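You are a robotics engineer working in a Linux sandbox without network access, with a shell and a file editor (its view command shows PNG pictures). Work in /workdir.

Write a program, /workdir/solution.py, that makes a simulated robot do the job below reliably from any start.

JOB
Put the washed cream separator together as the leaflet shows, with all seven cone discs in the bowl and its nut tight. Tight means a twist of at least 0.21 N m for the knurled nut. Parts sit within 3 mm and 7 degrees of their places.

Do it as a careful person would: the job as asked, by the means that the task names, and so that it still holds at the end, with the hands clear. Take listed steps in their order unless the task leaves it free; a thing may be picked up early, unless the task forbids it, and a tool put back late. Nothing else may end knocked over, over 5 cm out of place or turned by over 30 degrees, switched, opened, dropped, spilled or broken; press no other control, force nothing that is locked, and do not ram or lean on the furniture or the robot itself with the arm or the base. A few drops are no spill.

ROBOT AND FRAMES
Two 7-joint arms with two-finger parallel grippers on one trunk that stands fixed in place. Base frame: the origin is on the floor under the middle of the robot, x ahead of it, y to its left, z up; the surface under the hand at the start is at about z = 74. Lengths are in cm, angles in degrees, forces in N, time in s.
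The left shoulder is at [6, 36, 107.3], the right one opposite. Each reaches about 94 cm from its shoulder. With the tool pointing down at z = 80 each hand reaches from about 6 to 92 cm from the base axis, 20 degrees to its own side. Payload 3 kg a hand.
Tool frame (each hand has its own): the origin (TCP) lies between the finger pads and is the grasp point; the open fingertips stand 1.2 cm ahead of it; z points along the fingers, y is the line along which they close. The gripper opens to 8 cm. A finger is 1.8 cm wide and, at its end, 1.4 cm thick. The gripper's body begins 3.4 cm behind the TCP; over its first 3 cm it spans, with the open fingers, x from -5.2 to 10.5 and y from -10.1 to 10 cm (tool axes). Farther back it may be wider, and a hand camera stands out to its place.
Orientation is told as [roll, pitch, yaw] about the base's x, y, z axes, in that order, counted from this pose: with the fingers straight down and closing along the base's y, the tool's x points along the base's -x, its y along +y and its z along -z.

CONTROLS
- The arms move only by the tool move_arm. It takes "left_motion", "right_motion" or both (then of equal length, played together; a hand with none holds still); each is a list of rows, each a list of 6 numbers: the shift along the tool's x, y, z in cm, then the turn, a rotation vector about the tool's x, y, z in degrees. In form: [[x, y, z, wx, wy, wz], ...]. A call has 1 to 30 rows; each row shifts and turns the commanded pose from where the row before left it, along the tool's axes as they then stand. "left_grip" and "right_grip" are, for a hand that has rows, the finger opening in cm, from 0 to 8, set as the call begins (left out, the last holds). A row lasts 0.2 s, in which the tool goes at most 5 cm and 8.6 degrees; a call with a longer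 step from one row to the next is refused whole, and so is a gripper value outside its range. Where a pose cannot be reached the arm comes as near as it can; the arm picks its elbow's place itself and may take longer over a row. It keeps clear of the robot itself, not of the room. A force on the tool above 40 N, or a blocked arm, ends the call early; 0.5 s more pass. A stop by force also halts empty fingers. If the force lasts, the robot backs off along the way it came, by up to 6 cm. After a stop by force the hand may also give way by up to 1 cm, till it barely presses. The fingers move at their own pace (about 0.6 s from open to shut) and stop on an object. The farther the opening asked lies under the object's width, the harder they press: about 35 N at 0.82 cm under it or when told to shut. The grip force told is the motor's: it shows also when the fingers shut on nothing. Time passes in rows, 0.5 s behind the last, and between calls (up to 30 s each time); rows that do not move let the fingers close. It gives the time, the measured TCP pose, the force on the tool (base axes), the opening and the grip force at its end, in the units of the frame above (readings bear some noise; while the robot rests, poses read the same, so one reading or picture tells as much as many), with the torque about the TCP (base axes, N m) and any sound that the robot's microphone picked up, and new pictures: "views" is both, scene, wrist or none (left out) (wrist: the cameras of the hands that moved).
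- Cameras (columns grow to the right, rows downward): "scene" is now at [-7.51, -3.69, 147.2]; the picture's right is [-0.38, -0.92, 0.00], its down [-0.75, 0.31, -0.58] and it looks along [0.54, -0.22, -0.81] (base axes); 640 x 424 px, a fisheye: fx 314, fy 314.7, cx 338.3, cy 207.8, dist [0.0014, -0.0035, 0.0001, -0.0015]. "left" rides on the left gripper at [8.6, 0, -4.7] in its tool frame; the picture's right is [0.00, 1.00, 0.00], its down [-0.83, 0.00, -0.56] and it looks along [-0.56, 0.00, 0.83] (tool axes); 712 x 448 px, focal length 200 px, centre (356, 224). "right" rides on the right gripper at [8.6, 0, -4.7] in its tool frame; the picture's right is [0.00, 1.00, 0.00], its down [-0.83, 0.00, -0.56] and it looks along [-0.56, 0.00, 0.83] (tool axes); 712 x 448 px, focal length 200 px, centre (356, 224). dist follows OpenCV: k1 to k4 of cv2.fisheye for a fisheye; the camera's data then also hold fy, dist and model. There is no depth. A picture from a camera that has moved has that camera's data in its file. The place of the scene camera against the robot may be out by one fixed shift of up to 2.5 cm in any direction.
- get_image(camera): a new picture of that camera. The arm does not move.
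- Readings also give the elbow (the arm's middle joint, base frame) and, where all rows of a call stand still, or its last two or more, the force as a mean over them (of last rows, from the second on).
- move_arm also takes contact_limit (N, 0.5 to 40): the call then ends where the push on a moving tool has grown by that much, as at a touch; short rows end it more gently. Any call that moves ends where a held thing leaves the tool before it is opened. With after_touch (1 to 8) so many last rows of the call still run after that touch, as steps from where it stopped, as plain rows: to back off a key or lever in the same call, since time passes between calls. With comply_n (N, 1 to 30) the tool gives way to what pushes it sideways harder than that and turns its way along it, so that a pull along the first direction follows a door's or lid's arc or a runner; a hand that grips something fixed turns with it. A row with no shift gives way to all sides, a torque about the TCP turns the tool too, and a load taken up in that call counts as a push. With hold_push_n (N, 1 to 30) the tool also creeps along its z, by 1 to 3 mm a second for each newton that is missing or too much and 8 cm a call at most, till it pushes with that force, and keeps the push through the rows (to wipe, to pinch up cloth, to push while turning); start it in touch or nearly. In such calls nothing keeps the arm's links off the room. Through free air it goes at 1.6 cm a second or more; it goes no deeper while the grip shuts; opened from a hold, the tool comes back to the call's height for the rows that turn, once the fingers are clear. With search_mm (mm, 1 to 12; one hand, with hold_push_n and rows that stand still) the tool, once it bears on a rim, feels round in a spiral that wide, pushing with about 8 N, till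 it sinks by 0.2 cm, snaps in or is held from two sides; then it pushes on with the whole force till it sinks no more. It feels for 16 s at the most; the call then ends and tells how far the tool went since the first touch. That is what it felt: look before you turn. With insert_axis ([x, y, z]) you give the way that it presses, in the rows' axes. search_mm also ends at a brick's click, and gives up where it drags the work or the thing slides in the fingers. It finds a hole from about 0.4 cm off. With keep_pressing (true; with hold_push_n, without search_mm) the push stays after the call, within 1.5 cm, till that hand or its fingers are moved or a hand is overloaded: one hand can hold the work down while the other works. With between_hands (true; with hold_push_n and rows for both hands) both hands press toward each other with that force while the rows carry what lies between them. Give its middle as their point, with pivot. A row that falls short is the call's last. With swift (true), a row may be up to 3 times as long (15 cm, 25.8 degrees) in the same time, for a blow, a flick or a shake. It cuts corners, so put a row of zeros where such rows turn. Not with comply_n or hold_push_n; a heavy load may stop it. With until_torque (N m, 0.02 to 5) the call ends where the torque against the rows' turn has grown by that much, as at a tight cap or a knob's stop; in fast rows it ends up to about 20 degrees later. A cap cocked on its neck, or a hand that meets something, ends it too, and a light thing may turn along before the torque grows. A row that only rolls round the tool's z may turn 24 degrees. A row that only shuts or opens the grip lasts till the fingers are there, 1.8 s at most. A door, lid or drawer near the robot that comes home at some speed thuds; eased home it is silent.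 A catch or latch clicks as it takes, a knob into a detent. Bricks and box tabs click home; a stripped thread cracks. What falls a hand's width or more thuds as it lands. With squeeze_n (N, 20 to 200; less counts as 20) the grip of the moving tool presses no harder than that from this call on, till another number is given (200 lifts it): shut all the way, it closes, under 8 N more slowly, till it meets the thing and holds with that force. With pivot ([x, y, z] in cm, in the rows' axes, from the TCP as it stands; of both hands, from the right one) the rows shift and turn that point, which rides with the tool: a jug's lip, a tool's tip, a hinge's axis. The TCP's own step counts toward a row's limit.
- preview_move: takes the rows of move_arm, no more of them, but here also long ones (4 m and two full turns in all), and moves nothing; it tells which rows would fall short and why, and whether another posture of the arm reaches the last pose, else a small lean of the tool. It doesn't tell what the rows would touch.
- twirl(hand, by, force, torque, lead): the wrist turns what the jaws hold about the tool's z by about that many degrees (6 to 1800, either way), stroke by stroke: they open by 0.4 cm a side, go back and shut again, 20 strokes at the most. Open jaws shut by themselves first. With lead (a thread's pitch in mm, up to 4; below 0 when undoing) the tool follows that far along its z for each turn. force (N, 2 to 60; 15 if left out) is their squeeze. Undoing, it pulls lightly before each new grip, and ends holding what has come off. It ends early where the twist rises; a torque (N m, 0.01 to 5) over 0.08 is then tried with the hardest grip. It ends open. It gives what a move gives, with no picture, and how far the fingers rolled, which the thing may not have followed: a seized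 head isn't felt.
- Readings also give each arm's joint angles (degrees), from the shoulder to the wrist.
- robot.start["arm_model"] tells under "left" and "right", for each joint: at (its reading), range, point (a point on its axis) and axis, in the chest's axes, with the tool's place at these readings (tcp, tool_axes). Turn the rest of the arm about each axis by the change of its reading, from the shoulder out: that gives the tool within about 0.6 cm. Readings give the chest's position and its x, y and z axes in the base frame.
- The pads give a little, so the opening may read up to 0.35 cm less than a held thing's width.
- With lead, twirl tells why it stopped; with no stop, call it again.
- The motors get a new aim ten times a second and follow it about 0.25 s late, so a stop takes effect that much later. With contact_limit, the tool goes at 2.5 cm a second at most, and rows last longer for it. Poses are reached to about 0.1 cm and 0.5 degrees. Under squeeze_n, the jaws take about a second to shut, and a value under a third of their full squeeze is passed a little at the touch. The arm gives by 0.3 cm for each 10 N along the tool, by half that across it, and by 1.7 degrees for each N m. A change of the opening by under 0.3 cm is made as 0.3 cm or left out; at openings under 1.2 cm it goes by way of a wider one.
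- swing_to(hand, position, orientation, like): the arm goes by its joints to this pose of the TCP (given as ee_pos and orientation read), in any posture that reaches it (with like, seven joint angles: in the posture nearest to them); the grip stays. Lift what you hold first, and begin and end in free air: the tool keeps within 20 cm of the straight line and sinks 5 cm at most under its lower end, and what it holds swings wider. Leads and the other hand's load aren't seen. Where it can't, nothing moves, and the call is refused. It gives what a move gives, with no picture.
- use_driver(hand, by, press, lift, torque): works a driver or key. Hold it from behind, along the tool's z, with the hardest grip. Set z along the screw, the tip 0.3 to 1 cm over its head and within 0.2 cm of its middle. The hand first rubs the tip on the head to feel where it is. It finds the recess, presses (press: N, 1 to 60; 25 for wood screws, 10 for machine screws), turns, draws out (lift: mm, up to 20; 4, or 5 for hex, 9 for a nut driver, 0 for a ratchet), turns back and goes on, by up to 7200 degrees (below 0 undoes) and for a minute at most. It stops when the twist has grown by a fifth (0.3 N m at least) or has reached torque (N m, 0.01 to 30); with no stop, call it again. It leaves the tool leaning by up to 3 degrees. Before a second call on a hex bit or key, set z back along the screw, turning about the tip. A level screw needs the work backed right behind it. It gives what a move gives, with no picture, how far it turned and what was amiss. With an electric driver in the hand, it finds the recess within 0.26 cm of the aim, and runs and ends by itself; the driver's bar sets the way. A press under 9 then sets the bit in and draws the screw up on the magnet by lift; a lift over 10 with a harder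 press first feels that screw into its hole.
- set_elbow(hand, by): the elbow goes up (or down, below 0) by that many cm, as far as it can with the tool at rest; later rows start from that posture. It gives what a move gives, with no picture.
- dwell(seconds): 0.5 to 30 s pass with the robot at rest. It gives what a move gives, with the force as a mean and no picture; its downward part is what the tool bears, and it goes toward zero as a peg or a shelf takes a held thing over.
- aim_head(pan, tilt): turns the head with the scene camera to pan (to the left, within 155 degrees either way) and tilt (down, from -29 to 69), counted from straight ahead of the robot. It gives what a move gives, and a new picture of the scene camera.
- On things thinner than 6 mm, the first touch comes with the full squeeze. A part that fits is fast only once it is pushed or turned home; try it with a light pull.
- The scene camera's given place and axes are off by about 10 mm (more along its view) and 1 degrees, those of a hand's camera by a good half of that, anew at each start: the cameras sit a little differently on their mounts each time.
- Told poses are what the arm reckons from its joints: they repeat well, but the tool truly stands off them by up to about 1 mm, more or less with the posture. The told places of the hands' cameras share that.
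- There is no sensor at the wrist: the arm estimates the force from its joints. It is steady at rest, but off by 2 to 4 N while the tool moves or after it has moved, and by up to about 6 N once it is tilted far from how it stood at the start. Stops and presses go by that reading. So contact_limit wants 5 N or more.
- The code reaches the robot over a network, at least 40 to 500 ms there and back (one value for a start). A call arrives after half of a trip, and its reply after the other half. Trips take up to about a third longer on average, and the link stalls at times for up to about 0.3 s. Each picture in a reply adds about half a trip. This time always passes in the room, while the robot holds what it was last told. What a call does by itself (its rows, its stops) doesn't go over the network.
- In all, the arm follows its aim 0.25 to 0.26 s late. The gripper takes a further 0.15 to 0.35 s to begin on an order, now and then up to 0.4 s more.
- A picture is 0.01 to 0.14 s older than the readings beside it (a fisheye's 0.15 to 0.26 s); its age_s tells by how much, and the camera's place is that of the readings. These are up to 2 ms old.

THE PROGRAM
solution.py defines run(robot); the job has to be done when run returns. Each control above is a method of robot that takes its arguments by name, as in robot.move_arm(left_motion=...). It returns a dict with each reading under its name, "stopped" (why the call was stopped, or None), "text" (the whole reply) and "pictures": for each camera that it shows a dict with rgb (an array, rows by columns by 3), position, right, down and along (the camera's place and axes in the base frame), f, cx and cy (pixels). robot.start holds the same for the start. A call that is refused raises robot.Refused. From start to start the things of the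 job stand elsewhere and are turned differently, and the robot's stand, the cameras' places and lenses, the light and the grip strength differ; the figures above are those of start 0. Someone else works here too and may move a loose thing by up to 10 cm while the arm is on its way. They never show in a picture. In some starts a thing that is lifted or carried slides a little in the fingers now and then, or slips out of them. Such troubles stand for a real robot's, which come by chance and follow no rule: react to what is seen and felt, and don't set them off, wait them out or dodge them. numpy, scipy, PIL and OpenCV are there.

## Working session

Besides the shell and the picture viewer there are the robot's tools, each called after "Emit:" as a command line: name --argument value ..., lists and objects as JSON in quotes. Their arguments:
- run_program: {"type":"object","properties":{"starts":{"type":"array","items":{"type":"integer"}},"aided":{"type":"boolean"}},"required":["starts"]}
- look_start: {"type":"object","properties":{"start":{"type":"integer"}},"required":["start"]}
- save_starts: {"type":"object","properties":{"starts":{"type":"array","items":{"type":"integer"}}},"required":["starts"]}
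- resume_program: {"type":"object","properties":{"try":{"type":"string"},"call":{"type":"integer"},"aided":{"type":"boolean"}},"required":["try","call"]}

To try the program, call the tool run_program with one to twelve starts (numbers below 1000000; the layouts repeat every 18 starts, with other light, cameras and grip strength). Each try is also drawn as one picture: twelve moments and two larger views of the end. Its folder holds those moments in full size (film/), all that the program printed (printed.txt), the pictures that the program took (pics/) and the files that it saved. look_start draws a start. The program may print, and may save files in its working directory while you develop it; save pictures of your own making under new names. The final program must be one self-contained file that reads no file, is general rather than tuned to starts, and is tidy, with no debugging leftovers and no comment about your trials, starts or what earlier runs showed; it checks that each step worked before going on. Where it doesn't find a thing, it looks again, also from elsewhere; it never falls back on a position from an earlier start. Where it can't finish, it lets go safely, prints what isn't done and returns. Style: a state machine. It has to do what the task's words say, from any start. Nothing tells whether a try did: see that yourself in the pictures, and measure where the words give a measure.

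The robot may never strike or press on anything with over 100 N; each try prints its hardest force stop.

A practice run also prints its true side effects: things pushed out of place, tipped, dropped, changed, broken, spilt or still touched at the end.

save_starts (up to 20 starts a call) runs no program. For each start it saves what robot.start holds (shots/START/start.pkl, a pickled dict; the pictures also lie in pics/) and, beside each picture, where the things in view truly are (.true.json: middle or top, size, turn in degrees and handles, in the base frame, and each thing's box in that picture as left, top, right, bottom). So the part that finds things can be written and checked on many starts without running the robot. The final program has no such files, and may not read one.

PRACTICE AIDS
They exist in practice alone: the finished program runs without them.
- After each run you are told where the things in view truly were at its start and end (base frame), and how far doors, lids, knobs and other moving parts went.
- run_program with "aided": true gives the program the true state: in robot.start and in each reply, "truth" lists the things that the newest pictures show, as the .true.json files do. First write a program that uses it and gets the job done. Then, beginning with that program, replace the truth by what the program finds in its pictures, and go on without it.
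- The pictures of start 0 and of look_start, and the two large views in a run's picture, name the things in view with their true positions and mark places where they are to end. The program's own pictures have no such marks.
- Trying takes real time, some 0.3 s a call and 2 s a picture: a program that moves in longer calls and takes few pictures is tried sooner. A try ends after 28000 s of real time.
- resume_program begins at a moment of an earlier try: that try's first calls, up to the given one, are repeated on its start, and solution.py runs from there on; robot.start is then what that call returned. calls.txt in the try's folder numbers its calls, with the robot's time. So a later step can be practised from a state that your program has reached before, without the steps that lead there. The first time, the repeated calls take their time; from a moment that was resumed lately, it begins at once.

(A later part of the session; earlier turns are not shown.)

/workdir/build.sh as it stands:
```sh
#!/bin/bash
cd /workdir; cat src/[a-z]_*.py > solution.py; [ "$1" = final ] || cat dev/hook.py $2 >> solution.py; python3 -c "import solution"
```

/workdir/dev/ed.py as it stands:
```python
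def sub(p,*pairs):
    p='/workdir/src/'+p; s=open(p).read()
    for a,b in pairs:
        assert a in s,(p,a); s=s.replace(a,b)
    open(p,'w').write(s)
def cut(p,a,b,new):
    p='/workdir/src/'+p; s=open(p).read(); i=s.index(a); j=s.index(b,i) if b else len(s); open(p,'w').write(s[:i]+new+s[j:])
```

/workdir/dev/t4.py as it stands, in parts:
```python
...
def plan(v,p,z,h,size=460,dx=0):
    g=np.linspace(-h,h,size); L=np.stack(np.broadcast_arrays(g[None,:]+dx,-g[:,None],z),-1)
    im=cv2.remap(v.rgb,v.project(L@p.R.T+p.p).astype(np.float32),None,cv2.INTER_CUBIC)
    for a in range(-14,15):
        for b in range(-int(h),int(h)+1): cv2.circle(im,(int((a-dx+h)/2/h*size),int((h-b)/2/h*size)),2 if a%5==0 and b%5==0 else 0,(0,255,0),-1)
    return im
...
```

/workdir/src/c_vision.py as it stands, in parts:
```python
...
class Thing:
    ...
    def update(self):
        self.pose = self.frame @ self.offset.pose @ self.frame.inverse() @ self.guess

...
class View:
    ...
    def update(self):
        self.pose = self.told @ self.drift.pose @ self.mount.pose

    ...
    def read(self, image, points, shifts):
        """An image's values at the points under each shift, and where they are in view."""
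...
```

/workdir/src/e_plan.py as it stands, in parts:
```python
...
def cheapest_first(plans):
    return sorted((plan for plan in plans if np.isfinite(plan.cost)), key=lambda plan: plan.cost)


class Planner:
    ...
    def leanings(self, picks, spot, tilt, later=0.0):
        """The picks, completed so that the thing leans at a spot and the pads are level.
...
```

```bash
cd /workdir; cat src/c_vision.py; awk 'length>100 {print FILENAME": "FNR}' src/*.py
```

```text
# ---------------------------------------------------------------------------- pictures

LENS = Pose([8.57, 0, -4.76], turn([0, -34.2, 0]) @ spin(90))
FINGER_BLOCKS = [
    np.vstack([lattice([-0.85, 0.85], [0.1, 1.35], [1.15]),
               lattice([-0.85, 0.85], [0.1, 1.75], [-0.7])]),
    np.vstack([lattice([-0.85, 0.85], [0.9, 1.75], [-0.7]),
               lattice([-0.85, 0.85], [1.9, 3.1], [-2.5]), lattice([-1, 1], [1.3, 3], [-4.5])])]
PALM_BLOCK = lattice([-2, 2.4], [-11, 11], [-3.4, -7])
NO_SHIFT = np.zeros((1, 3))
PACKING = 100


def pack(image):
    """An image of small numbers in half the memory."""
    return (image * PACKING).round().astype(np.int16)


def sample(image, pixels):
    """A packed image's values between its pixels; zero outside it."""
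    flat = pixels.reshape(-1, 2)
    padded = np.zeros(((len(flat) // 512 + 1) * 512, 2), np.float32)
    padded[:len(flat)] = flat
    values = cv2.remap(image, padded.reshape(-1, 512, 2), None, cv2.INTER_LINEAR)
    values = values.reshape(len(padded), -1)[:len(flat)] / np.float32(PACKING)
    return values.reshape(pixels.shape[:-1] + image.shape[2:])


def ramp(value, zero, one):
    return np.clip((value - zero) / (one - zero), 0, 1)


def tint(rgb, colour):
    """How well each pixel fits a colour, from 0 to 1."""
    red, green, blue = cv2.split(rgb.astype(np.float32))
    warm, gold = np.log((red + 8) / (green + 8)), np.log((green + 8) / (blue + 8))
    bright = np.maximum(red, np.maximum(green, blue))
    if colour == "yellow":
        return ramp(gold - warm, 0.2, 0.45)
    if colour == "blue":
        return ramp(gold, 0.03, -0.1)
    if colour == "red":
        return ramp(warm - gold, 0.15, 0.35)
    if colour == "orange":
        return (ramp(warm, 0.53, 0.68) * ramp(abs(warm - gold - 0.12), 0.57, 0.42)
                * ramp(bright, 70, 100))
    if colour == "black":
        return ramp(bright, 125, 90) * ramp(warm + gold, 0.9, 0.65) * ramp(gold, -0.1, 0)
    return ramp(warm + gold, 0.8, 0.55) * ramp(warm + gold, -0.3, -0.1) * ramp(bright, 55, 85)


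class Offset:
    """A small unknown shift and turn, with the spread expected of each of its six numbers."""

    def __init__(self, spread):
        self.spread = np.array(spread, float)
        self.value = np.zeros(6)

    @property
    def pose(self):
        return Pose(self.value[:3], turn(self.value[3:]))


class Thing:
    """A shape at a guessed pose, which pictures correct by an offset within a frame."""

    def __init__(self, kind, pose, spread=(1, 1, 0.02, 0.1, 0.1, 5), frame=None):
        self.kind, self.shape = kind, SHAPES[kind]
        self.guess, self.frame = pose, frame or Pose(pose.p)
        self.offset = Offset(spread)
        self.pose = pose
        self.score = 0.0

    def update(self):
        self.pose = self.frame @ self.offset.pose @ self.frame.inverse() @ self.guess

    @property
    def middle(self):
        return self.pose(self.shape.height / 2 * UP)

    def hides(self, points, eye):
        ray, gap = unit(eye - points), self.middle - points
        size = np.hypot(self.shape.radius, self.shape.height / 2)
        hidden = length(np.cross(gap, ray)) < size
        if hidden.any():
            hidden[hidden] = self.shape.hides(self.pose.local(points[hidden]), self.pose.local(eye))
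        return hidden


class View:
    """One picture of a hand camera."""

    def __init__(self, picture, mount, opening):
        axes = np.array([picture["right"], picture["down"], picture["along"]], float).T
        left, _, right = np.linalg.svd(axes)
        self.told = Pose(picture["position"], left @ right)
        self.focal = float(picture["f"])
        self.centre = np.array([picture["cx"], picture["cy"]], np.float32) - 0.5
        self.mount, self.opening = mount, opening
        self.drift = Offset([0.03] * 3 + [0.05] * 3)
        rgb = cv2.GaussianBlur(np.asarray(picture["rgb"], np.float32), (0, 0), 0.7)
        gx, gy = cv2.Scharr(rgb, cv2.CV_32F, 1, 0) / 32, cv2.Scharr(rgb, cv2.CV_32F, 0, 1) / 32
        xx, yy, xy = ((a * b).sum(2) for a, b in ((gx, gx), (gy, gy), (gx, gy)))
        grain = np.dstack([xx - yy, 2 * xy]) / (xx + yy + 7 ** 2)[..., None]
        self.rgb, self.gx, self.gy = rgb.round().astype(np.uint8), pack(gx), pack(gy)
        self.grain = pack(cv2.GaussianBlur(grain, (0, 0), 0.8))
        self.tints = {}
        self.update()
        self.mask_hand()

    def update(self):
        self.pose = self.told @ self.drift.pose @ self.mount.pose

    def pixel(self, local):
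        return self.focal * local[..., :2] / np.maximum(local[..., 2:], 0.5) + self.centre

    def project(self, points):
        return self.pixel(self.pose.local(points))

    def mask_hand(self):
        """Mark the pixels: 2 where they are free, 1 where they show the camera's own hand."""
        lens = LENS @ self.mount.pose
        blocks = [(block + [0, self.opening / 2, 0]) * [1, side, 1]
                  for block in FINGER_BLOCKS for side in (-1, 1)] + [PALM_BLOCK]
        free = np.zeros(self.rgb.shape[:2], np.uint8)
        free[2:-2, 2:-2] = 2 * PACKING
        for block in blocks:
            corners = self.pixel(lens.local(block)).round().astype(np.int32)
            cv2.fillConvexPoly(free, cv2.convexHull(corners), PACKING)
        self.free = cv2.erode(free, np.ones((3, 3), np.uint8))

    def cover(self, things):
        """An image that marks the pixels which the things take up."""
        image = np.zeros(self.free.shape, np.uint8)
        for thing in things:
            shape = thing.shape
            blocks = [np.vstack([shape.circle(r, z, 2) for r, z in side]) for side in shape.sides]
            for block in blocks + [shape.edges[length(shape.edges[:, :2]) > shape.radius + 0.1]]:
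                local = self.pose.local(thing.pose(block[:, :3]))
                if len(block) and local[:, 2].min() > 2:
                    corners = self.pixel(local).round().astype(np.int32)
                    cv2.fillConvexPoly(image, cv2.convexHull(corners), PACKING)
        return cv2.dilate(image, np.ones((9, 9), np.uint8))

    def sees(self, points, others=()):
        seen = self.read(self.free, points, NO_SHIFT)[1][0]
        for other in others:
            seen &= ~other.hides(points, self.pose.p)
        return seen

    def edges(self, shape, pose):
        """A shape's visible edge points, with their normals in the picture."""
        points, tangents = shape.visible_edges(pose.local(self.pose.p))
        along = unit(self.project(pose(points + 0.01 * tangents)) - self.project(pose(points)))
        return pose(points), along[:, ::-1] * [-1, 1]

    def tint(self, colour, widened):
        if colour not in self.tints:
            exact = pack(tint(self.rgb, colour)).astype(np.uint8)
            self.tints = {colour: (exact, cv2.dilate(exact, np.ones((5, 5), np.uint8)))}
        return self.tints[colour][widened]

    def read(self, image, points, shifts):
        """An image's values at the points under each shift, and where they are in view."""
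        x, y, depth = (a + b[:, None] for a, b in zip(self.pose.local(points).T.astype(np.float32),
                                                      (shifts @ self.pose.R).T.astype(np.float32)))
        scale = self.focal / np.maximum(depth, 0.5)
        pixels = np.stack([x * scale + self.centre[0], y * scale + self.centre[1]], -1)
        _, by_y, by_depth = LENS.R[0].astype(np.float32)
        before_fingers = by_y * y + by_depth * depth > 0.9 - float(LENS(self.mount.value[:3])[0])
        seen = (sample(self.free, pixels) + before_fingers >= 2) & (depth > 2)
        return sample(image, pixels), seen

    def edge_gaps(self, points, normals, reach):
        """Distance in pixels from each point to an edge along its normal, and trust in it."""
        steps = span(reach + 0.5, 0.5)
        pixels = self.project(points)[:, None] + steps[:, None] * normals[:, None]
        gx, gy = sample(self.gx, pixels), sample(self.gy, pixels)
        nx, ny = normals[:, 0, None, None], normals[:, 1, None, None]
        across, along = length(gx * nx + gy * ny), length(gx * ny - gy * nx)
        inner = across[:, 1:-1]
        peaks = ((inner >= across[:, :-2]) & (inner > across[:, 2:])
                 & (inner > 2 * along[:, 1:-1]) & (inner > 3))
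        best = (peaks * inner / (inner + 25) * np.exp(-0.5 * (steps[1:-1] / reach) ** 2)).argmax(1)
        rows = np.arange(len(best))
        before, peak, after = (across[rows, best + i] for i in range(3))
        gaps = steps[best + 1] + (before - after) / np.minimum(before - 2 * peak + after, -1e-6) / 4
        found = peaks[rows, best]
        return np.where(found, gaps, 0), found * peak / (peak + 12)


def by_camera(views):
    mounts = {id(view.mount): view.mount for view in views}.values()
    return [[view for view in views if view.mount is mount] for mount in mounts]


def motion_rows(frame, points, slopes):
    """How pixel gaps change with a shift and a turn (in degrees) of points within a frame."""
    slopes = slopes @ frame.R
    return np.hstack([slopes, np.radians(np.cross(frame.local(points), slopes))])


def adjust(views, things, reaches, scenery=(), offsets=None):
    """Fit the offsets (those of the things, unless given) to the edges in the views."""
    offsets = offsets or [thing.offset for thing in things]
    slots = {id(offset): np.arange(6 * i, 6 * i + 6) for i, offset in enumerate(offsets)}
    for reach in reaches:
        normal = np.diag(np.concatenate([offset.spread for offset in offsets]) ** -2)
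        pull = -normal @ np.concatenate([offset.value for offset in offsets])
        for view, thing in itertools.product(views, things):
            if length(thing.pose.p - view.pose.p) > 55:
                continue
            points, normals = view.edges(thing.shape, thing.pose)
            others = [other for other in (*things, *scenery)
                      if other is not thing and length(other.pose.p - thing.pose.p) < 25]
            seen = view.sees(points, others)
            points, normals = points[seen], normals[seen]
            gaps, trust = view.edge_gaps(points, normals, reach)
            trust /= 1 + (gaps / max(0.5, reach / 3)) ** 2
            local = view.pose.local(points)
            depthwise = -(normals * local[:, :2]).sum(1) / local[:, 2]
            slopes = view.focal / local[:, 2:] * np.c_[normals, depthwise] @ view.pose.R.T
            moved = thing.frame.shifted(thing.frame.R @ thing.offset.value[:3])
            camera_rows = -motion_rows(view.pose, points, slopes)
            terms = [(slots[id(offset)], rows) for offset, rows in (
                (thing.offset, motion_rows(moved, points, slopes)),
                (view.mount, camera_rows), (view.drift, camera_rows)) if id(offset) in slots]
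            if terms:
                slot, rows = (np.hstack(column) for column in zip(*terms))
                normal[np.ix_(slot, slot)] += rows.T @ (rows * trust[:, None])
                pull[slot] += rows.T @ (trust * gaps)
        for offset, step in zip(offsets, np.linalg.solve(normal, pull).reshape(-1, 6)):
            offset.value += step
        for item in (*views, *things):
            item.update()


def thin_out(points, count):
    return np.linspace(0, len(points) - 1, min(count, len(points))).astype(int)


def mean_over_views(views, pose, shifts, scenery, detail, marks_in):
    """Weighted mean of the evidence at a shape's marks, for each of the shifts."""
    total, count = np.zeros((2, len(shifts)))
    for view in views:
        points, image, factors = marks_in(view)
        chosen = thin_out(points, detail)
        weight = (20 / max(20, length(pose.p - view.pose.p))) ** 2 / max(1, len(chosen))
        for other in scenery:
            hidden = other.hides(points[chosen], view.pose.p)
            chosen = chosen[~hidden]
            count += 0.3 * weight * hidden.sum()
        values, seen = view.read(image, points[chosen], shifts)
        if factors is not None:
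            values = values[..., 0] * factors[0][chosen] + values[..., 1] * factors[1][chosen]
        total += weight * (values * seen).sum(1)
        count += weight * seen.sum(1)
    return total / (count + 0.03)


def colour_match(views, shape, pose, shifts=NO_SHIFT, scenery=(), widened=False):
    def marks_in(view):
        skin = shape.visible_skin(pose.local(view.pose.p))
        return pose(skin), view.tint(shape.colour, widened), None

    return mean_over_views(views, pose, shifts, scenery, 30, marks_in)


def likeness(views, shape, pose, shifts=NO_SHIFT, scenery=(), detail=400):
    """How well the views show the shape at the pose, from 0 to 1, for each of the shifts."""
    def marks_in(view):
        points, normals = view.edges(shape, pose)
        nx, ny = normals.T.astype(np.float32)
        return points, view.grain, (nx * nx - ny * ny, 2 * nx * ny)

    outline = mean_over_views(views, pose, shifts, scenery, detail, marks_in)
    colour = colour_match(views, shape, pose, shifts, scenery)
    return np.maximum(outline, 0) * ramp(colour, -0.2, 0.6)


def find_mount(views, thing):
    """Correct a camera's shift on its mount by a thing seen from all sides; gives its pose."""
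    shifts = lattice(span(3, 0.15), span(3, 0.15), span(1.5, 0.75))
    rows, wanted, trust = [], [], []
    for view in views:
        axes = turn(lean(unit(view.pose.p - thing.middle))).T
        scores = likeness([view], thing.shape, thing.pose, shifts @ axes, detail=120)
        rows.append(np.c_[axes[:2, :2], -axes[:2] @ view.told.R])
        wanted.append(shifts[scores.argmax(), :2])
        trust += [scores.max() ** 2] * 2
    rows, wanted, weights = np.vstack(rows), np.hstack(wanted), np.array(trust)
    for _ in range(10):
        answer = np.linalg.lstsq(rows * weights[:, None], wanted * weights, rcond=None)[0]
        weights = trust / np.hypot(0.15, rows @ answer - wanted)
    views[0].mount.value[:3] += answer[2:]
    for view in views:
        view.update()
        view.mask_hand()
    return thing.pose.shifted([*answer[:2], 0]).at_height(TABLE)


def search(views, kind, rests, area, count=4):
    """The best matches of a kind of thing within an area, in any of its resting poses."""
    shape, tile = SHAPES[kind], 12.0
    coarse = lattice(span(tile / 2, 1), span(tile / 2, 1), [0])
    fine = lattice(span(1 / 3, 1 / 3), span(1 / 3, 1 / 3), [0])
    hits = []
    for centre in lattice(*(np.arange(a + tile / 2, b + tile / 2, tile) for a, b in area), [0]):
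        corners = centre + TABLE * UP + lattice([-5, 0, 5], [-5, 0, 5], [2])
        merit = [view.sees(corners).mean() / length(corners[4] - view.pose.p) for view in views]
        near = [views[i] for i in np.argsort(merit)[-4:] if merit[i] > 0]
        for rest in rests:
            pose = rest.shifted(centre)
            coloured = coarse[colour_match(near, shape, pose, coarse, widened=True) > 0.4]
            shifts = (coloured[:, None] + fine).reshape(-1, 3)
            if len(shifts):
                scores = likeness(near, shape, pose, shifts, detail=90)
                while scores.max() > 0.1:
                    best = shifts[scores.argmax()]
                    hits.append((scores.max(), pose.shifted(best), near))
                    scores[length(shifts - best) < 3] = 0
    found = []
    for _, pose, near in sorted(hits, key=lambda hit: -hit[0]):
        thing = Thing(kind, pose)
        if len(found) < count and all(length(thing.middle - other.middle) > 2 for other in found):
            adjust(near, [thing], (2.5, 2, 1.5))
            thing.score = likeness(near, shape, thing.pose)[0]
            found.append(thing)
    return sorted(found, key=lambda thing: -thing.score)


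src/b_shapes.py: 53
src/e_plan.py: 290
```

```bash
cd /workdir; grep -h "leant" runs/025_*/log.txt | cut -c1-330 | head -12; sed -n 53p src/b_shapes.py; sed -n 290p src/e_plan.py; cat dev/hook.py; cat dev/odd.py
```

```text
  #39 move_arm [68.56 29.32 82.15] w 1.65 stopped in row 1 (left hand): the arm was blocked (forearm on something outside) {'the left forearm leant on something, up to 16 N': ''}
  #39 move_arm [63.   25.44 82.28] w 1.65 stopped in row 1 (left hand): the arm was blocked (forearm on something outside) {'the left forearm leant on something, up to 42 N': '', 'hardest press of base, trunk or arm so far': '36 N'}
  #41 move_arm [63.03 25.62 82.43] w 1.65 stopped in row 1 (left hand): the arm was blocked (forearm on something outside) {'the left forearm leant on something, up to 24 N': '', 'hardest press of base, trunk or arm so far': '36 N'}
  #43 move_arm [63.03 25.65 82.62] w 1.65 stopped in row 1 (left hand): the arm was blocked (forearm on something outside) {'the left forearm leant on something, up to 19 N': '', 'hardest press of base, trunk or arm so far': '36 N'}
  #429 move_arm [53.57 47.21 77.25] w 5.30 stopped in row 1 (left hand): the arm was blocked (forearm on something outside) {'the left forearm leant on something, up to 49 N': '', 'hardest press of base, trunk or arm so far': '46 N'}
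  #430 move_arm [53.63 47.4  77.42] w 5.30 stopped in row 1 (left hand): the arm was blocked (forearm on something outside) {'the left forearm leant on something, up to 27 N': '', 'hardest press of base, trunk or arm so far': '46 N'}
  #431 move_arm [53.62 47.53 77.57] w 5.30 stopped in row 1 (left hand): the arm was blocked (forearm on something outside) {'the left forearm leant on something, up to 21 N': '', 'hardest press of base, trunk or arm so far': '46 N'}
  #433 move_arm [53.14 47.22 78.14] w 5.30 stopped in row 10 (left hand): the arm was blocked (forearm on something outside) {'the left forearm leant on something, up to 40 N': '', 'hardest press of base, trunk or arm so far': '46 N'}
  #94 move_arm [68.98 -5.9  84.19] w 4.99 stopped in row 4 (right hand): the arm was blocked (forearm on something outside) {'the right forearm leant on something, up to 58 N': '', 'hardest press of base, trunk or arm so far': '56 N'}
  #95 move_arm [68.95 -5.78 84.27] w 4.99 stopped in row 3 (right hand): the arm was blocked (forearm on something outside) {'the right forearm leant on something, up to 42 N': '', 'hardest press of base, trunk or arm so far': '56 N'}
  #96 move_arm [69.01 -5.97 92.19] w 4.99 None {'the right forearm leant on something, up to 18 N': '', 'hardest press of base, trunk or arm so far': '56 N'}
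  #105 move_arm [66.67 31.3  85.62] w 5.24 stopped in row 20 (left hand): the arm was blocked {'the left forearm leant on something, up to 49 N': '', 'hardest press of base, trunk or arm so far': '56 N'}
        """The body's pose on a level surface, in an attitude and with its middle over the origin."""
            plans = cheapest_first(plan for spot in spots for plan in self.leanings(picks, spot, tilt))


# ---- development only: log and record
import pickle, time, traceback
np.set_printoptions(precision=2,suppress=True,linewidth=220)
KN={'bowl base':'base','rubber ring':'ring','cone disc':'disc','necked disc':'neck','bowl hood':'hood','milk spout':'milk','cream spout':'cream','float chamber':'chamber','float':'float','milk vat':'vat','vat stopper':'stopper','knurled nut':'nut'}
LOG=[]; REC=[]; DEV={}
def log(*a):
    LOG.append(' '.join(f'{x:.2f}' if isinstance(x,(float,np.floating)) else str(x) for x in a))
    if DEV.get('echo'): print(LOG[-1])
def strip(r):
    r=dict(r); r['pictures']={k:{a:(cv2.imencode('.png',np.asarray(b),[cv2.IMWRITE_PNG_COMPRESSION,1])[1] if a=='rgb' and False else b) for a,b in p.items() if a!='rgb'} for k,p in (r.get('pictures') or {}).items()}; return r
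class Recorder:
    def __init__(s,r): s.r=r; s.start=r.start; s.Refused=r.Refused; REC.append(('start',{},strip(r.start)))
    def __getattr__(s,name):
        def f(**k):
            try: r=getattr(s.r,name)(**k)
            except s.Refused as e: REC.append((name,k,str(e))); log('  REFUSED',name,e); raise
            REC.append((name,k,strip(r)))
            if r.get('pictures'): DEV['truth']=r.get('truth',[])
            h=k.get('hand') or ('left' if 'left_motion' in k else 'right')
            if name=='preview_move':
                if 'every row' not in r['text']: log('  preview',r['text'][:200].replace('\n',' '))
            elif name!='get_image':
                DEV['t']=r['t']; extra={a:b for a,b in r.items() if not a.startswith(('left','right','chest','head','stop')) and a not in('t','text','pictures','truth')}
                if r['stopped'] or extra: log('  #%d'%(len(REC)-1),name,np.array(r[h+'_ee_pos']),'w',r[h+'_gripper_width'],str(r['stopped']).replace('the force on the tool changed by as much as was asked','TOUCH').split('; the c')[0][-110:],extra or '')
            return r
        return f
def _err(t):
    best=None
    for x in DEV.get('truth',[]):
        if KN.get(x['name'])==t.kind:
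            c=t.pose([2.5*(t.kind in SPOUT_YAW),0,t.shape.height/2]); e=c-x['centre']
            if best is None or length(e)<length(best[0]): best=(e,x['tilt'])
    return f'err {best[0]} truetilt {best[1]}' if best else ''
def _fit(name):
    f=globals()[name]
    def g(views,thing,*a,**k):
        t=f(views,thing,*a,**k)
        if DEV.get('state')!='survey':
            R=a[0].R if name=='refit_held' else np.eye(3)
            log('  #%d'%(len(REC)-1),name,t.kind,'score',t.score,'d',(t.middle-thing.middle)@R,'rot',(turn_vector(t.pose.R@thing.pose.R.T)@R).round(1),_err(t))
            if 'fit' in DEV: DEV['fit'](name,views,thing,t)
        return t
    globals()[name]=g
for _n in ('refit','refit_held','refit_seated'): _fit(_n)
_fa=fit_anyhow
def fit_anyhow(views,kind,middle,scenery):
    t=_fa(views,kind,middle,scenery); log('  #%d'%(len(REC)-1),'anyhow',kind,len(views),'at',middle,'->',t.middle,'tilt %.0f'%t.pose.tilt,'score',t.score,_err(t)); return t
_tw=Arms.try_twist
def _tw2(s,*a):
    x=_tw(s,*a); log('  twist',x,[(r[a[0]+'_wrist_torque'][2],r[a[0]+'_orientation'][2]) for n,k,r in REC[-4:]]); return x
Arms.try_twist=_tw2
def _state(name):
    f=getattr(Job,name)
    def g(s,*a):
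        DEV['state']=name; DEV['job']=s; r=f(s,*a); nxt=getattr(r,'__name__',r)
        if name=='survey' and nxt=='choose': log('survey drive',s.scene.drive.pose.p,s.scene.drive.pose.yaw,*[m.value for m in s.arms.mounts.values()])
        elif name=='choose' and nxt=='approach':
            p=s.plan; ts=lambda t:'%.0f/%.0f'%(Pose(R=t.R@FINGERS_DOWN).yaw,Pose(R=t.R@FINGERS_DOWN).tilt)
            log('STEP',s.step,s.part.kind,'try',len(s.tried),'#%d'%len(REC),'t',round(DEV['t']),'real',round(time.time()-DEV['t0']),p.hand,p.grip.style,s.part.pose.p,ts(p.pick),ts(p.place),'cost',p.cost,'' if s.scene.on_stack(p.goal) else f'ASIDE {p.goal.p}')
        elif name in('lower','set_by') and nxt=='release': log('  foot',s.foot()-s.plan.goal.p[2],'xy',((s.tool@s.hold.inverse()).p-s.goal().p)[:2])
        elif (name,nxt) not in(('approach','grasp'),('grasp','carry'),('carry','lower'),('carry','set_by'),('release','check'),('check','accept'),('check','tighten'),('tighten','accept'),('choose','finish'),('release','choose'),('inspect','choose')): log('  !!',name,'->',nxt,'#%d'%len(REC),'w',s.arms.opening(s.hand))
        return r
    g.__name__=name; setattr(Job,name,g)
for _n in 'survey choose approach grasp carry set_by lower release check tighten lost find judge press put_down inspect'.split(): _state(_n)
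def run(robot):
    t=DEV['t0']=time.time(); c=time.process_time()
    try: Job(Recorder(robot)).run()
    except Exception: print(traceback.format_exc()[-900:])
    finally:
        open('log.txt','w').write('\n'.join(LOG)+'\n'); pickle.dump(REC,open('rec.pkl','wb'))
        import resource; print('MB',resource.getrusage(0).ru_maxrss//1000,'real',round(time.time()-t),'cpu',round(time.process_time()-c),[l.strip()[3:] for l in LOG if '!!' in l])
# print only the unusual lines of the logs
import sys,re,glob,numpy as np
for f in sorted(sum((glob.glob(f'/workdir/runs/{a}/log.txt') for a in sys.argv[1:]),[])):
    print('==',f.split('/')[-2]); step=None; touches=0
    def out(l):
        global step
        if step: print(re.sub(r' t \d+ real \d+','',step)); step=None
        if l: print(l)
    for l in open(f):
        l=re.sub(r' +',' ',l.rstrip()).replace('stopped in row','row').replace('move_arm ','').replace('[ ','[').replace(' ]',']')[:170]
        V=[np.array(x.split(),float) for x in re.findall(r'\[([-\d. ]+)\]',l)]
        if l.startswith('STEP'):
            step=l; touches=0; kind=l.split()[2]
            if 'try 1' not in l or 'ASIDE' in l or float(re.search(r'cost ([\d.]+)',l)[1])>12: out('')
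        elif 'refit' in l:
            s=float(re.search(r'score ([\d.]+)',l)[1])
            if s<.38 or abs(V[0]).max()>.3 or abs(V[1]).max()>3 or (len(V)>2 and abs(V[2]).max()>.25): out(l)
        elif 'TOUCH' in l:
            touches+=1
            if 5>touches>2: out(l)
        elif 'twirl' in l:
            if 'None' not in l: print(l.replace('the twist at the wrist rose to the torque asked for','TIGHT'))
        elif 'foot' in l:
            if kind not in('ring','disc','neck','nut') and abs(float(l.split()[1]))>.22: out(l)
        elif not l.startswith(('survey',' preview')): out(l)
```

```bash
cd /workdir; cat > /tmp/e.py <<'EOF'
exec(open('/workdir/dev/ed.py').read())
sub('b_shapes.py',('''"""The body's pose on a level surface, in an attitude and with its middle over the origin."""''','''"""The body's pose in an attitude on a level surface, its middle over the origin."""'''))
sub('e_plan.py',('''            plans = cheapest_first(plan for spot in spots for plan in self.leanings(picks, spot, tilt))
            yield from (plan._replace(tips=tilt > 42) for plan in plans[:4])
''','''            plans = [plan for spot in spots for plan in self.leanings(picks, spot, tilt)]
            yield from (plan._replace(tips=tilt > 42) for plan in cheapest_first(plans)[:4])
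'''))
EOF
python3 /tmp/e.py; awk 'length>100 {print FILENAME": "FNR}' src/*.py
cat > dev/unused.py <<'EOF'
import ast,glob,collections
src=''.join(open(f).read() for f in sorted(glob.glob('/workdir/src/[a-z]_*.py'))); T=ast.parse(src)
loads=collections.Counter(); defs=set()
for n in ast.walk(T):
    if isinstance(n,ast.Name): (loads.update([n.id]) if isinstance(n.ctx,ast.Load) else defs.add(n.id))
    elif isinstance(n,ast.Attribute): (loads.update([n.attr]) if isinstance(n.ctx,ast.Load) else defs.add(n.attr))
    elif isinstance(n,(ast.FunctionDef,ast.ClassDef)): defs.add(n.name)
    elif isinstance(n,ast.alias): defs.add((n.asname or n.name).split('.')[0])
    elif isinstance(n,ast.arg): defs.add(n.arg)
    elif isinstance(n,ast.ExceptHandler) and n.name: defs.add(n.name)
print('unused',sorted(d for d in defs if not loads[d]))
import builtins
print('undefined',sorted({n.id for n in ast.walk(T) if isinstance(n,ast.Name)}-defs-set(dir(builtins))))
for f in ast.walk(T):
    if isinstance(f,ast.FunctionDef):
        L={n.id for n in ast.walk(f) if isinstance(n,ast.Name) and isinstance(n.ctx,ast.Load)}
        S={n.id for n in ast.walk(f) if isinstance(n,ast.Name) and not isinstance(n.ctx,ast.Load)}|{a.arg for a in f.args.args}
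        if S-L-{'_','self'}: print(f.name,S-L-{'_','self'})
EOF
python3 dev/unused.py; ./build.sh
```

```text
unused ['_', '__call__', '__init__', '__matmul__']
undefined []
```

Emit:
run_program --starts '[72,73,74,75,76,77,78,80,81]'

```text
start 72: the program ran to its end; ended at 978 s after 452 calls; force stops 1, the hardest at 40 N; side effects: none; picture: runs/026_start72/film.png
truly, at the start (base frame, cm): bowl base middle [80.5, -8.8, 78.6], turned 111.0 degrees; rubber ring middle [77.5, 14.2, 76.1], turned -61.0 degrees; cone disc middle [64.1, 23.9, 77.0], turned -108.0 degrees; cone disc middle [61.8, 17.0, 77.0], turned -108.0 degrees; cone disc middle [59.5, 10.2, 77.0], turned -108.0 degrees; cone disc middle [57.3, 3.4, 77.0], turned -108.0 degrees; cone disc middle [56.8, 26.3, 77.0], turned -108.0 degrees; cone disc middle [54.6, 19.4, 77.0], turned -108.0 degrees; cone disc middle [52.3, 12.6, 77.0], turned -108.0 degrees; necked disc middle [50.1, 5.7, 77.4], turned -108.0 degrees; bowl hood middle [59.2, 36.0, 77.0], turned 12.0 degrees; milk spout middle [76.2, -28.6, 76.8], turned -152.0 degrees; cream spout middle [57.3, -28.6, 76.2], turned -104.0 degrees; float chamber middle [62.6, -48.4, 75.7], turned 15.0 degrees; float middle [44.6, -14.8, 74.8], turned -1.0 degrees; milk vat middle [83.7, -47.9, 77.1], turned -72.0 degrees
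truly, at the end (base frame, cm): milk spout middle [64.4, -5.2, 82.7], turned 134.0 degrees; cream spout middle [63.5, -8.4, 87.0], turned -125.0 degrees; float chamber middle [64.2, -5.9, 90.2], turned 9.0 degrees; milk vat middle [63.4, -5.3, 94.2], turned 24.0 degrees; vat stopper middle [65.2, -5.2, 93.3], turned -9.0 degrees
Stopped: there is no way to take the stopper. Not done: stopper.
MB 285 real 2190 cpu 126 ['check -> find #352 w 8.01', 'find -> judge #452 w 8.01', 'judge -> choose #452 w 8.01']

start 73: the program ran to its end; ended at 729 s after 327 calls; force stops 0; side effects: none; picture: runs/026_start73/film.png
truly, at the start (base frame, cm): bowl base middle [45.5, -3.4, 78.6], turned 160.0 degrees; rubber ring middle [67.6, 22.8, 76.1], turned -99.0 degrees; cone disc middle [52.8, 32.0, 77.0], turned -89.0 degrees; cone disc middle [52.9, 24.8, 77.0], turned -89.0 degrees; cone disc middle [53.0, 17.6, 77.0], turned -89.0 degrees; cone disc middle [53.1, 10.4, 77.0], turned -89.0 degrees; cone disc middle [45.2, 31.9, 77.0], turned -89.0 degrees; cone disc middle [45.3, 24.7, 77.0], turned -89.0 degrees; cone disc middle [45.4, 17.5, 77.0], turned -89.0 degrees; necked disc middle [45.5, 10.3, 77.4], turned -89.0 degrees; bowl hood middle [63.7, 40.6, 77.0], turned -91.0 degrees; milk spout middle [62.7, -20.6, 76.8], turned -139.0 degrees; cream spout middle [48.4, -20.9, 76.2], turned -123.0 degrees; float chamber middle [57.7, -37.7, 75.7], turned 90.0 degrees; float middle [69.7, -2.1, 74.8], turned 68.0 degrees; milk vat middle [74.0, -42.3, 77.1], turned -112.0 degrees
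truly, at the end (base frame, cm): milk spout middle [54.3, -0.3, 82.7], turned 135.0 degrees; cream spout middle [54.3, -3.8, 87.1], turned -135.0 degrees; float chamber middle [56.0, -2.0, 90.3], turned -176.0 degrees; milk vat middle [56.0, -2.0, 94.4], turned -73.0 degrees; vat stopper middle [56.1, -2.0, 96.0], turned -128.0 degrees; draining board middle [49.2, 21.2, 76.2], turned -89.0 degrees
The separator is put together, and its nut is tight.
MB 281 real 1874 cpu 69 []

start 74: the program ran to its end; ended at 770 s after 349 calls; force stops 0; side effects: none; picture: runs/026_start74/film.png
truly, at the start (base frame, cm): bowl base middle [54.6, -5.7, 78.6], turned 171.0 degrees; rubber ring middle [78.6, 19.3, 76.1], turned -64.0 degrees; cone disc middle [64.2, 33.7, 77.0], turned -89.0 degrees; cone disc middle [64.4, 26.5, 77.0], turned -89.0 degrees; cone disc middle [64.6, 19.3, 77.0], turned -89.0 degrees; cone disc middle [64.7, 12.1, 77.0], turned -89.0 degrees; cone disc middle [56.6, 33.6, 77.0], turned -89.0 degrees; cone disc middle [56.8, 26.4, 77.0], turned -89.0 degrees; cone disc middle [57.0, 19.2, 77.0], turned -89.0 degrees; necked disc middle [57.1, 12.0, 77.4], turned -89.0 degrees; bowl hood middle [57.9, 44.5, 77.0], turned -35.0 degrees; milk spout middle [78.3, -21.1, 76.8], turned 76.0 degrees; cream spout middle [59.5, -25.4, 76.2], turned -140.0 degrees; float chamber middle [61.9, -47.6, 75.7], turned 88.0 degrees; float middle [47.8, 9.9, 74.8], turned 87.0 degrees; milk vat middle [78.6, -42.3, 77.1], turned 79.0 degrees
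truly, at the end (base frame, cm): milk spout middle [64.3, -0.3, 82.7], turned 135.0 degrees; cream spout middle [64.3, -3.7, 87.1], turned -135.0 degrees; float chamber middle [66.1, -2.0, 90.3], turned 74.0 degrees; milk vat middle [66.1, -2.1, 94.4], turned 120.0 degrees; vat stopper middle [66.1, -2.1, 96.0], turned -88.0 degrees
The separator is put together, and its nut is tight.
MB 281 real 1843 cpu 77 []

start 75: the program ran to its end; ended at 834 s after 360 calls; force stops 0; side effects: none; picture: runs/026_start75/film.png
truly, at the start (base frame, cm): bowl base middle [65.6, 2.8, 78.6], turned 129.0 degrees; rubber ring middle [63.7, 22.3, 76.1], turned -89.0 degrees; cone disc middle [47.5, 39.0, 77.0], turned -85.0 degrees; cone disc middle [48.1, 31.9, 77.0], turned -85.0 degrees; cone disc middle [48.7, 24.7, 77.0], turned -85.0 degrees; cone disc middle [49.3, 17.5, 77.0], turned -85.0 degrees; cone disc middle [39.9, 38.4, 77.0], turned -85.0 degrees; cone disc middle [40.5, 31.2, 77.0], turned -85.0 degrees; cone disc middle [41.1, 24.0, 77.0], turned -85.0 degrees; necked disc middle [41.8, 16.9, 77.4], turned -85.0 degrees; bowl hood middle [60.8, 39.3, 77.0], turned 86.0 degrees; milk spout middle [61.6, -15.1, 76.8], turned -73.0 degrees; cream spout middle [42.3, -26.1, 76.2], turned -91.0 degrees; float chamber middle [38.9, -43.8, 75.7], turned 48.0 degrees; float middle [32.0, -6.6, 74.8], turned 128.0 degrees; milk vat middle [59.3, -36.1, 77.1], turned 113.0 degrees
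truly, at the end (base frame, cm): milk spout middle [49.2, -0.1, 82.7], turned 133.0 degrees; cream spout middle [49.1, -3.7, 87.1], turned -138.0 degrees; float chamber middle [50.9, -2.1, 90.3], turned 59.0 degrees; milk vat middle [50.9, -2.0, 94.4], turned 86.0 degrees; vat stopper middle [51.0, -2.1, 96.0], turned -120.0 degrees; draining board middle [44.6, 27.9, 76.2], turned -85.0 degrees
The separator is put together, and its nut is tight.
MB 281 real 1883 cpu 71 []

start 76: the program ran to its end; ended at 789 s after 332 calls; force stops 0; side effects: none; picture: runs/026_start76/film.png
truly, at the start (base frame, cm): bowl base middle [89.2, 16.4, 78.6], turned 88.0 degrees; rubber ring middle [78.7, 11.3, 76.1], turned -93.0 degrees; cone disc middle [63.3, 27.2, 77.0], turned -86.0 degrees; cone disc middle [63.8, 20.0, 77.0], turned -86.0 degrees; cone disc middle [64.3, 12.8, 77.0], turned -86.0 degrees; cone disc middle [64.8, 5.7, 77.0], turned -86.0 degrees; cone disc middle [55.7, 26.7, 77.0], turned -86.0 degrees; cone disc middle [56.2, 19.5, 77.0], turned -86.0 degrees; cone disc middle [56.7, 12.3, 77.0], turned -86.0 degrees; necked disc middle [57.2, 5.2, 77.4], turned -86.0 degrees; bowl hood middle [81.7, 30.7, 77.0], turned 152.0 degrees; milk spout middle [75.4, -25.4, 76.8], turned -92.0 degrees; cream spout middle [59.9, -33.1, 76.2], turned -71.0 degrees; float chamber middle [62.2, -60.7, 75.7], turned -135.0 degrees; float middle [78.0, -12.8, 74.8], turned 82.0 degrees; milk vat middle [83.7, -48.0, 77.1], turned 178.0 degrees
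truly, at the end (base frame, cm): milk spout middle [64.3, -10.3, 82.7], turned 136.0 degrees; cream spout middle [64.3, -13.8, 87.1], turned -134.0 degrees; float chamber middle [66.1, -12.1, 90.3], turned -129.0 degrees; milk vat middle [66.0, -12.0, 94.4], turned -100.0 degrees; vat stopper middle [66.1, -12.1, 96.0], turned -115.0 degrees
The separator is put together, and its nut is tight.
MB 281 real 1867 cpu 64 []

start 77: the program ran to its end; ended at 808 s after 362 calls; force stops 0; side effects: none; picture: runs/026_start77/film.png
truly, at the start (base frame, cm): bowl base middle [83.5, 7.4, 78.6], turned -4.0 degrees; rubber ring middle [74.2, 21.7, 76.1], turned -89.0 degrees; cone disc middle [61.6, 33.2, 77.0], turned -87.0 degrees; cone disc middle [62.0, 26.1, 77.0], turned -87.0 degrees; cone disc middle [62.4, 18.9, 77.0], turned -87.0 degrees; cone disc middle [62.8, 11.7, 77.0], turned -87.0 degrees; cone disc middle [54.0, 32.8, 77.0], turned -87.0 degrees; cone disc middle [54.4, 25.6, 77.0], turned -87.0 degrees; cone disc middle [54.8, 18.4, 77.0], turned -87.0 degrees; necked disc middle [55.2, 11.3, 77.4], turned -87.0 degrees; bowl hood middle [83.0, 41.9, 77.0], turned -72.0 degrees; milk spout middle [77.5, -13.3, 76.8], turned -107.0 degrees; cream spout middle [59.2, -26.1, 76.2], turned 81.0 degrees; float chamber middle [55.9, -42.9, 75.7], turned 74.0 degrees; float middle [47.8, -25.7, 74.8], turned 161.0 degrees; milk vat middle [75.0, -34.8, 77.1], turned -3.0 degrees
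truly, at the end (base frame, cm): milk spout middle [64.3, -0.2, 82.7], turned 135.0 degrees; cream spout middle [64.3, -3.8, 87.1], turned -135.0 degrees; float chamber middle [66.0, -2.0, 90.3], turned 35.0 degrees; milk vat middle [66.0, -1.9, 94.4], turned 27.0 degrees; vat stopper middle [66.0, -2.0, 96.0], turned -110.0 degrees
The separator is put together, and its nut is tight.
MB 281 real 1924 cpu 78 ['approach -> find #49 w 5.00', 'find -> judge #67 w 8.00', 'judge -> choose #67 w 8.00']

start 78: the program ran to its end; ended at 848 s after 357 calls; force stops 0; side effects: none; picture: runs/026_start78/film.png
truly, at the start (base frame, cm): bowl base middle [87.8, 4.2, 78.6], turned -47.0 degrees; rubber ring middle [81.1, 28.7, 76.1], turned -91.0 degrees; cone disc middle [66.3, 37.5, 77.0], turned -80.0 degrees; cone disc middle [67.5, 30.5, 77.0], turned -80.0 degrees; cone disc middle [68.8, 23.4, 77.0], turned -80.0 degrees; cone disc middle [70.1, 16.3, 77.0], turned -80.0 degrees; cone disc middle [58.8, 36.2, 77.0], turned -80.0 degrees; cone disc middle [60.1, 29.1, 77.0], turned -80.0 degrees; cone disc middle [61.3, 22.0, 77.0], turned -80.0 degrees; necked disc middle [62.6, 14.9, 77.4], turned -80.0 degrees; bowl hood middle [90.9, 52.9, 77.0], turned 61.0 degrees; milk spout middle [77.8, -13.6, 76.8], turned -142.0 degrees; cream spout middle [59.4, -4.0, 76.2], turned 91.0 degrees; float chamber middle [64.6, -41.0, 75.7], turned -178.0 degrees; float middle [59.5, -22.2, 74.8], turned -152.0 degrees; milk vat middle [84.2, -36.0, 77.1], turned 100.0 degrees
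truly, at the end (base frame, cm): milk spout middle [69.2, 4.7, 82.7], turned 135.0 degrees; cream spout middle [69.3, 1.2, 87.1], turned -135.0 degrees; float chamber middle [71.0, 2.9, 90.3], turned 123.0 degrees; milk vat middle [71.0, 3.0, 94.4], turned 142.0 degrees; vat stopper middle [71.1, 2.9, 96.0], turned -121.0 degrees
The separator is put together, and its nut is tight.
MB 281 real 1931 cpu 65 []

start 80: the program ran to its end; ended at 811 s after 337 calls; force stops 0; side effects: none; picture: runs/026_start80/film.png
truly, at the start (base frame, cm): bowl base middle [89.7, 26.2, 78.6], turned 70.0 degrees; rubber ring middle [77.3, 22.7, 76.1], turned -106.0 degrees; cone disc middle [62.3, 36.6, 77.0], turned -92.0 degrees; cone disc middle [62.1, 29.4, 77.0], turned -92.0 degrees; cone disc middle [61.8, 22.2, 77.0], turned -92.0 degrees; cone disc middle [61.6, 15.0, 77.0], turned -92.0 degrees; cone disc middle [54.8, 36.9, 77.0], turned -92.0 degrees; cone disc middle [54.5, 29.7, 77.0], turned -92.0 degrees; cone disc middle [54.2, 22.5, 77.0], turned -92.0 degrees; necked disc middle [54.0, 15.3, 77.4], turned -92.0 degrees; bowl hood middle [87.5, 1.6, 77.0], turned -84.0 degrees; milk spout middle [75.9, -16.6, 76.8], turned 95.0 degrees; cream spout middle [58.4, -16.5, 76.2], turned -76.0 degrees; float chamber middle [61.1, -38.5, 75.7], turned -9.0 degrees; float middle [61.0, -2.4, 74.8], turned -133.0 degrees; milk vat middle [93.9, -36.2, 77.1], turned 162.0 degrees
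truly, at the end (base frame, cm): milk spout middle [69.3, -0.2, 82.7], turned 134.0 degrees; cream spout middle [69.3, -4.0, 87.1], turned -134.0 degrees; float chamber middle [70.9, -2.1, 90.3], turned -60.0 degrees; milk vat middle [70.9, -2.1, 94.4], turned 129.0 degrees; vat stopper middle [70.9, -2.2, 96.0], turned -129.0 degrees
The separator is put together, and its nut is tight.
MB 281 real 1826 cpu 69 []

start 81: the program ran to its end; ended at 397 s after 203 calls; force stops 0; side effects: none; picture: runs/026_start81/film.png
truly, at the start (base frame, cm): bowl base middle [81.3, -21.2, 78.6], turned -37.0 degrees; rubber ring middle [80.3, -1.8, 76.1], turned -55.0 degrees; cone disc middle [56.2, 23.3, 77.0], turned -79.0 degrees; cone disc middle [57.6, 16.2, 77.0], turned -79.0 degrees; cone disc middle [58.9, 9.1, 77.0], turned -79.0 degrees; cone disc middle [60.3, 2.1, 77.0], turned -79.0 degrees; cone disc middle [48.7, 21.8, 77.0], turned -79.0 degrees; cone disc middle [50.1, 14.7, 77.0], turned -79.0 degrees; cone disc middle [51.5, 7.7, 77.0], turned -79.0 degrees; necked disc middle [52.8, 0.6, 77.4], turned -79.0 degrees; bowl hood middle [83.1, 22.2, 77.0], turned 96.0 degrees; milk spout middle [69.4, -36.1, 76.8], turned 91.0 degrees; cream spout middle [52.8, -34.5, 76.2], turned -48.0 degrees; float chamber middle [61.8, -58.8, 75.7], turned -145.0 degrees; float middle [57.2, -13.8, 74.8], turned 5.0 degrees; milk vat middle [85.7, -45.7, 77.1], turned -16.0 degrees
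truly, at the end (base frame, cm): bowl base middle [66.0, -17.0, 84.6], turned 0.0 degrees; rubber ring middle [66.0, -17.0, 81.6], turned -46.0 degrees; cone disc middle [66.0, -17.0, 84.9], turned 175.0 degrees; cone disc middle [66.0, -17.0, 84.1], turned -107.0 degrees; cone disc middle [69.8, 0.5, 74.8], turned 60.0 degrees; cone disc middle [66.0, -17.0, 82.9], turned -109.0 degrees; cone disc middle [66.0, -17.0, 84.5], turned -118.0 degrees; cone disc middle [66.0, -17.0, 83.7], turned -109.0 degrees; cone disc middle [66.0, -17.0, 83.3], turned -109.0 degrees; necked disc middle [52.8, 0.6, 77.4], turned -79.0 degrees; bowl hood middle [83.1, 22.2, 77.0], turned 96.0 degrees; milk spout middle [67.5, -34.9, 76.8], turned 180.0 degrees; cream spout middle [52.8, -34.5, 76.2], turned -48.0 degrees; float chamber middle [61.8, -58.8, 75.7], turned -145.0 degrees; float middle [68.0, 30.9, 74.8], turned -93.0 degrees; milk vat middle [85.7, -45.7, 77.1], turned -16.0 degrees
Stopped: there is no way to take the cone disc. Not done: cone disc, necked disc, bowl hood, knurled nut, milk spout, cream spout, float chamber, float, milk vat, stopper.
MB 281 real 599 cpu 57 ['carry -> lost #129 w 2.45', 'lost -> find #131 w 6.67', 'find -> judge #150 w 8.00', 'judge -> choose #150 w 8.00']
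```

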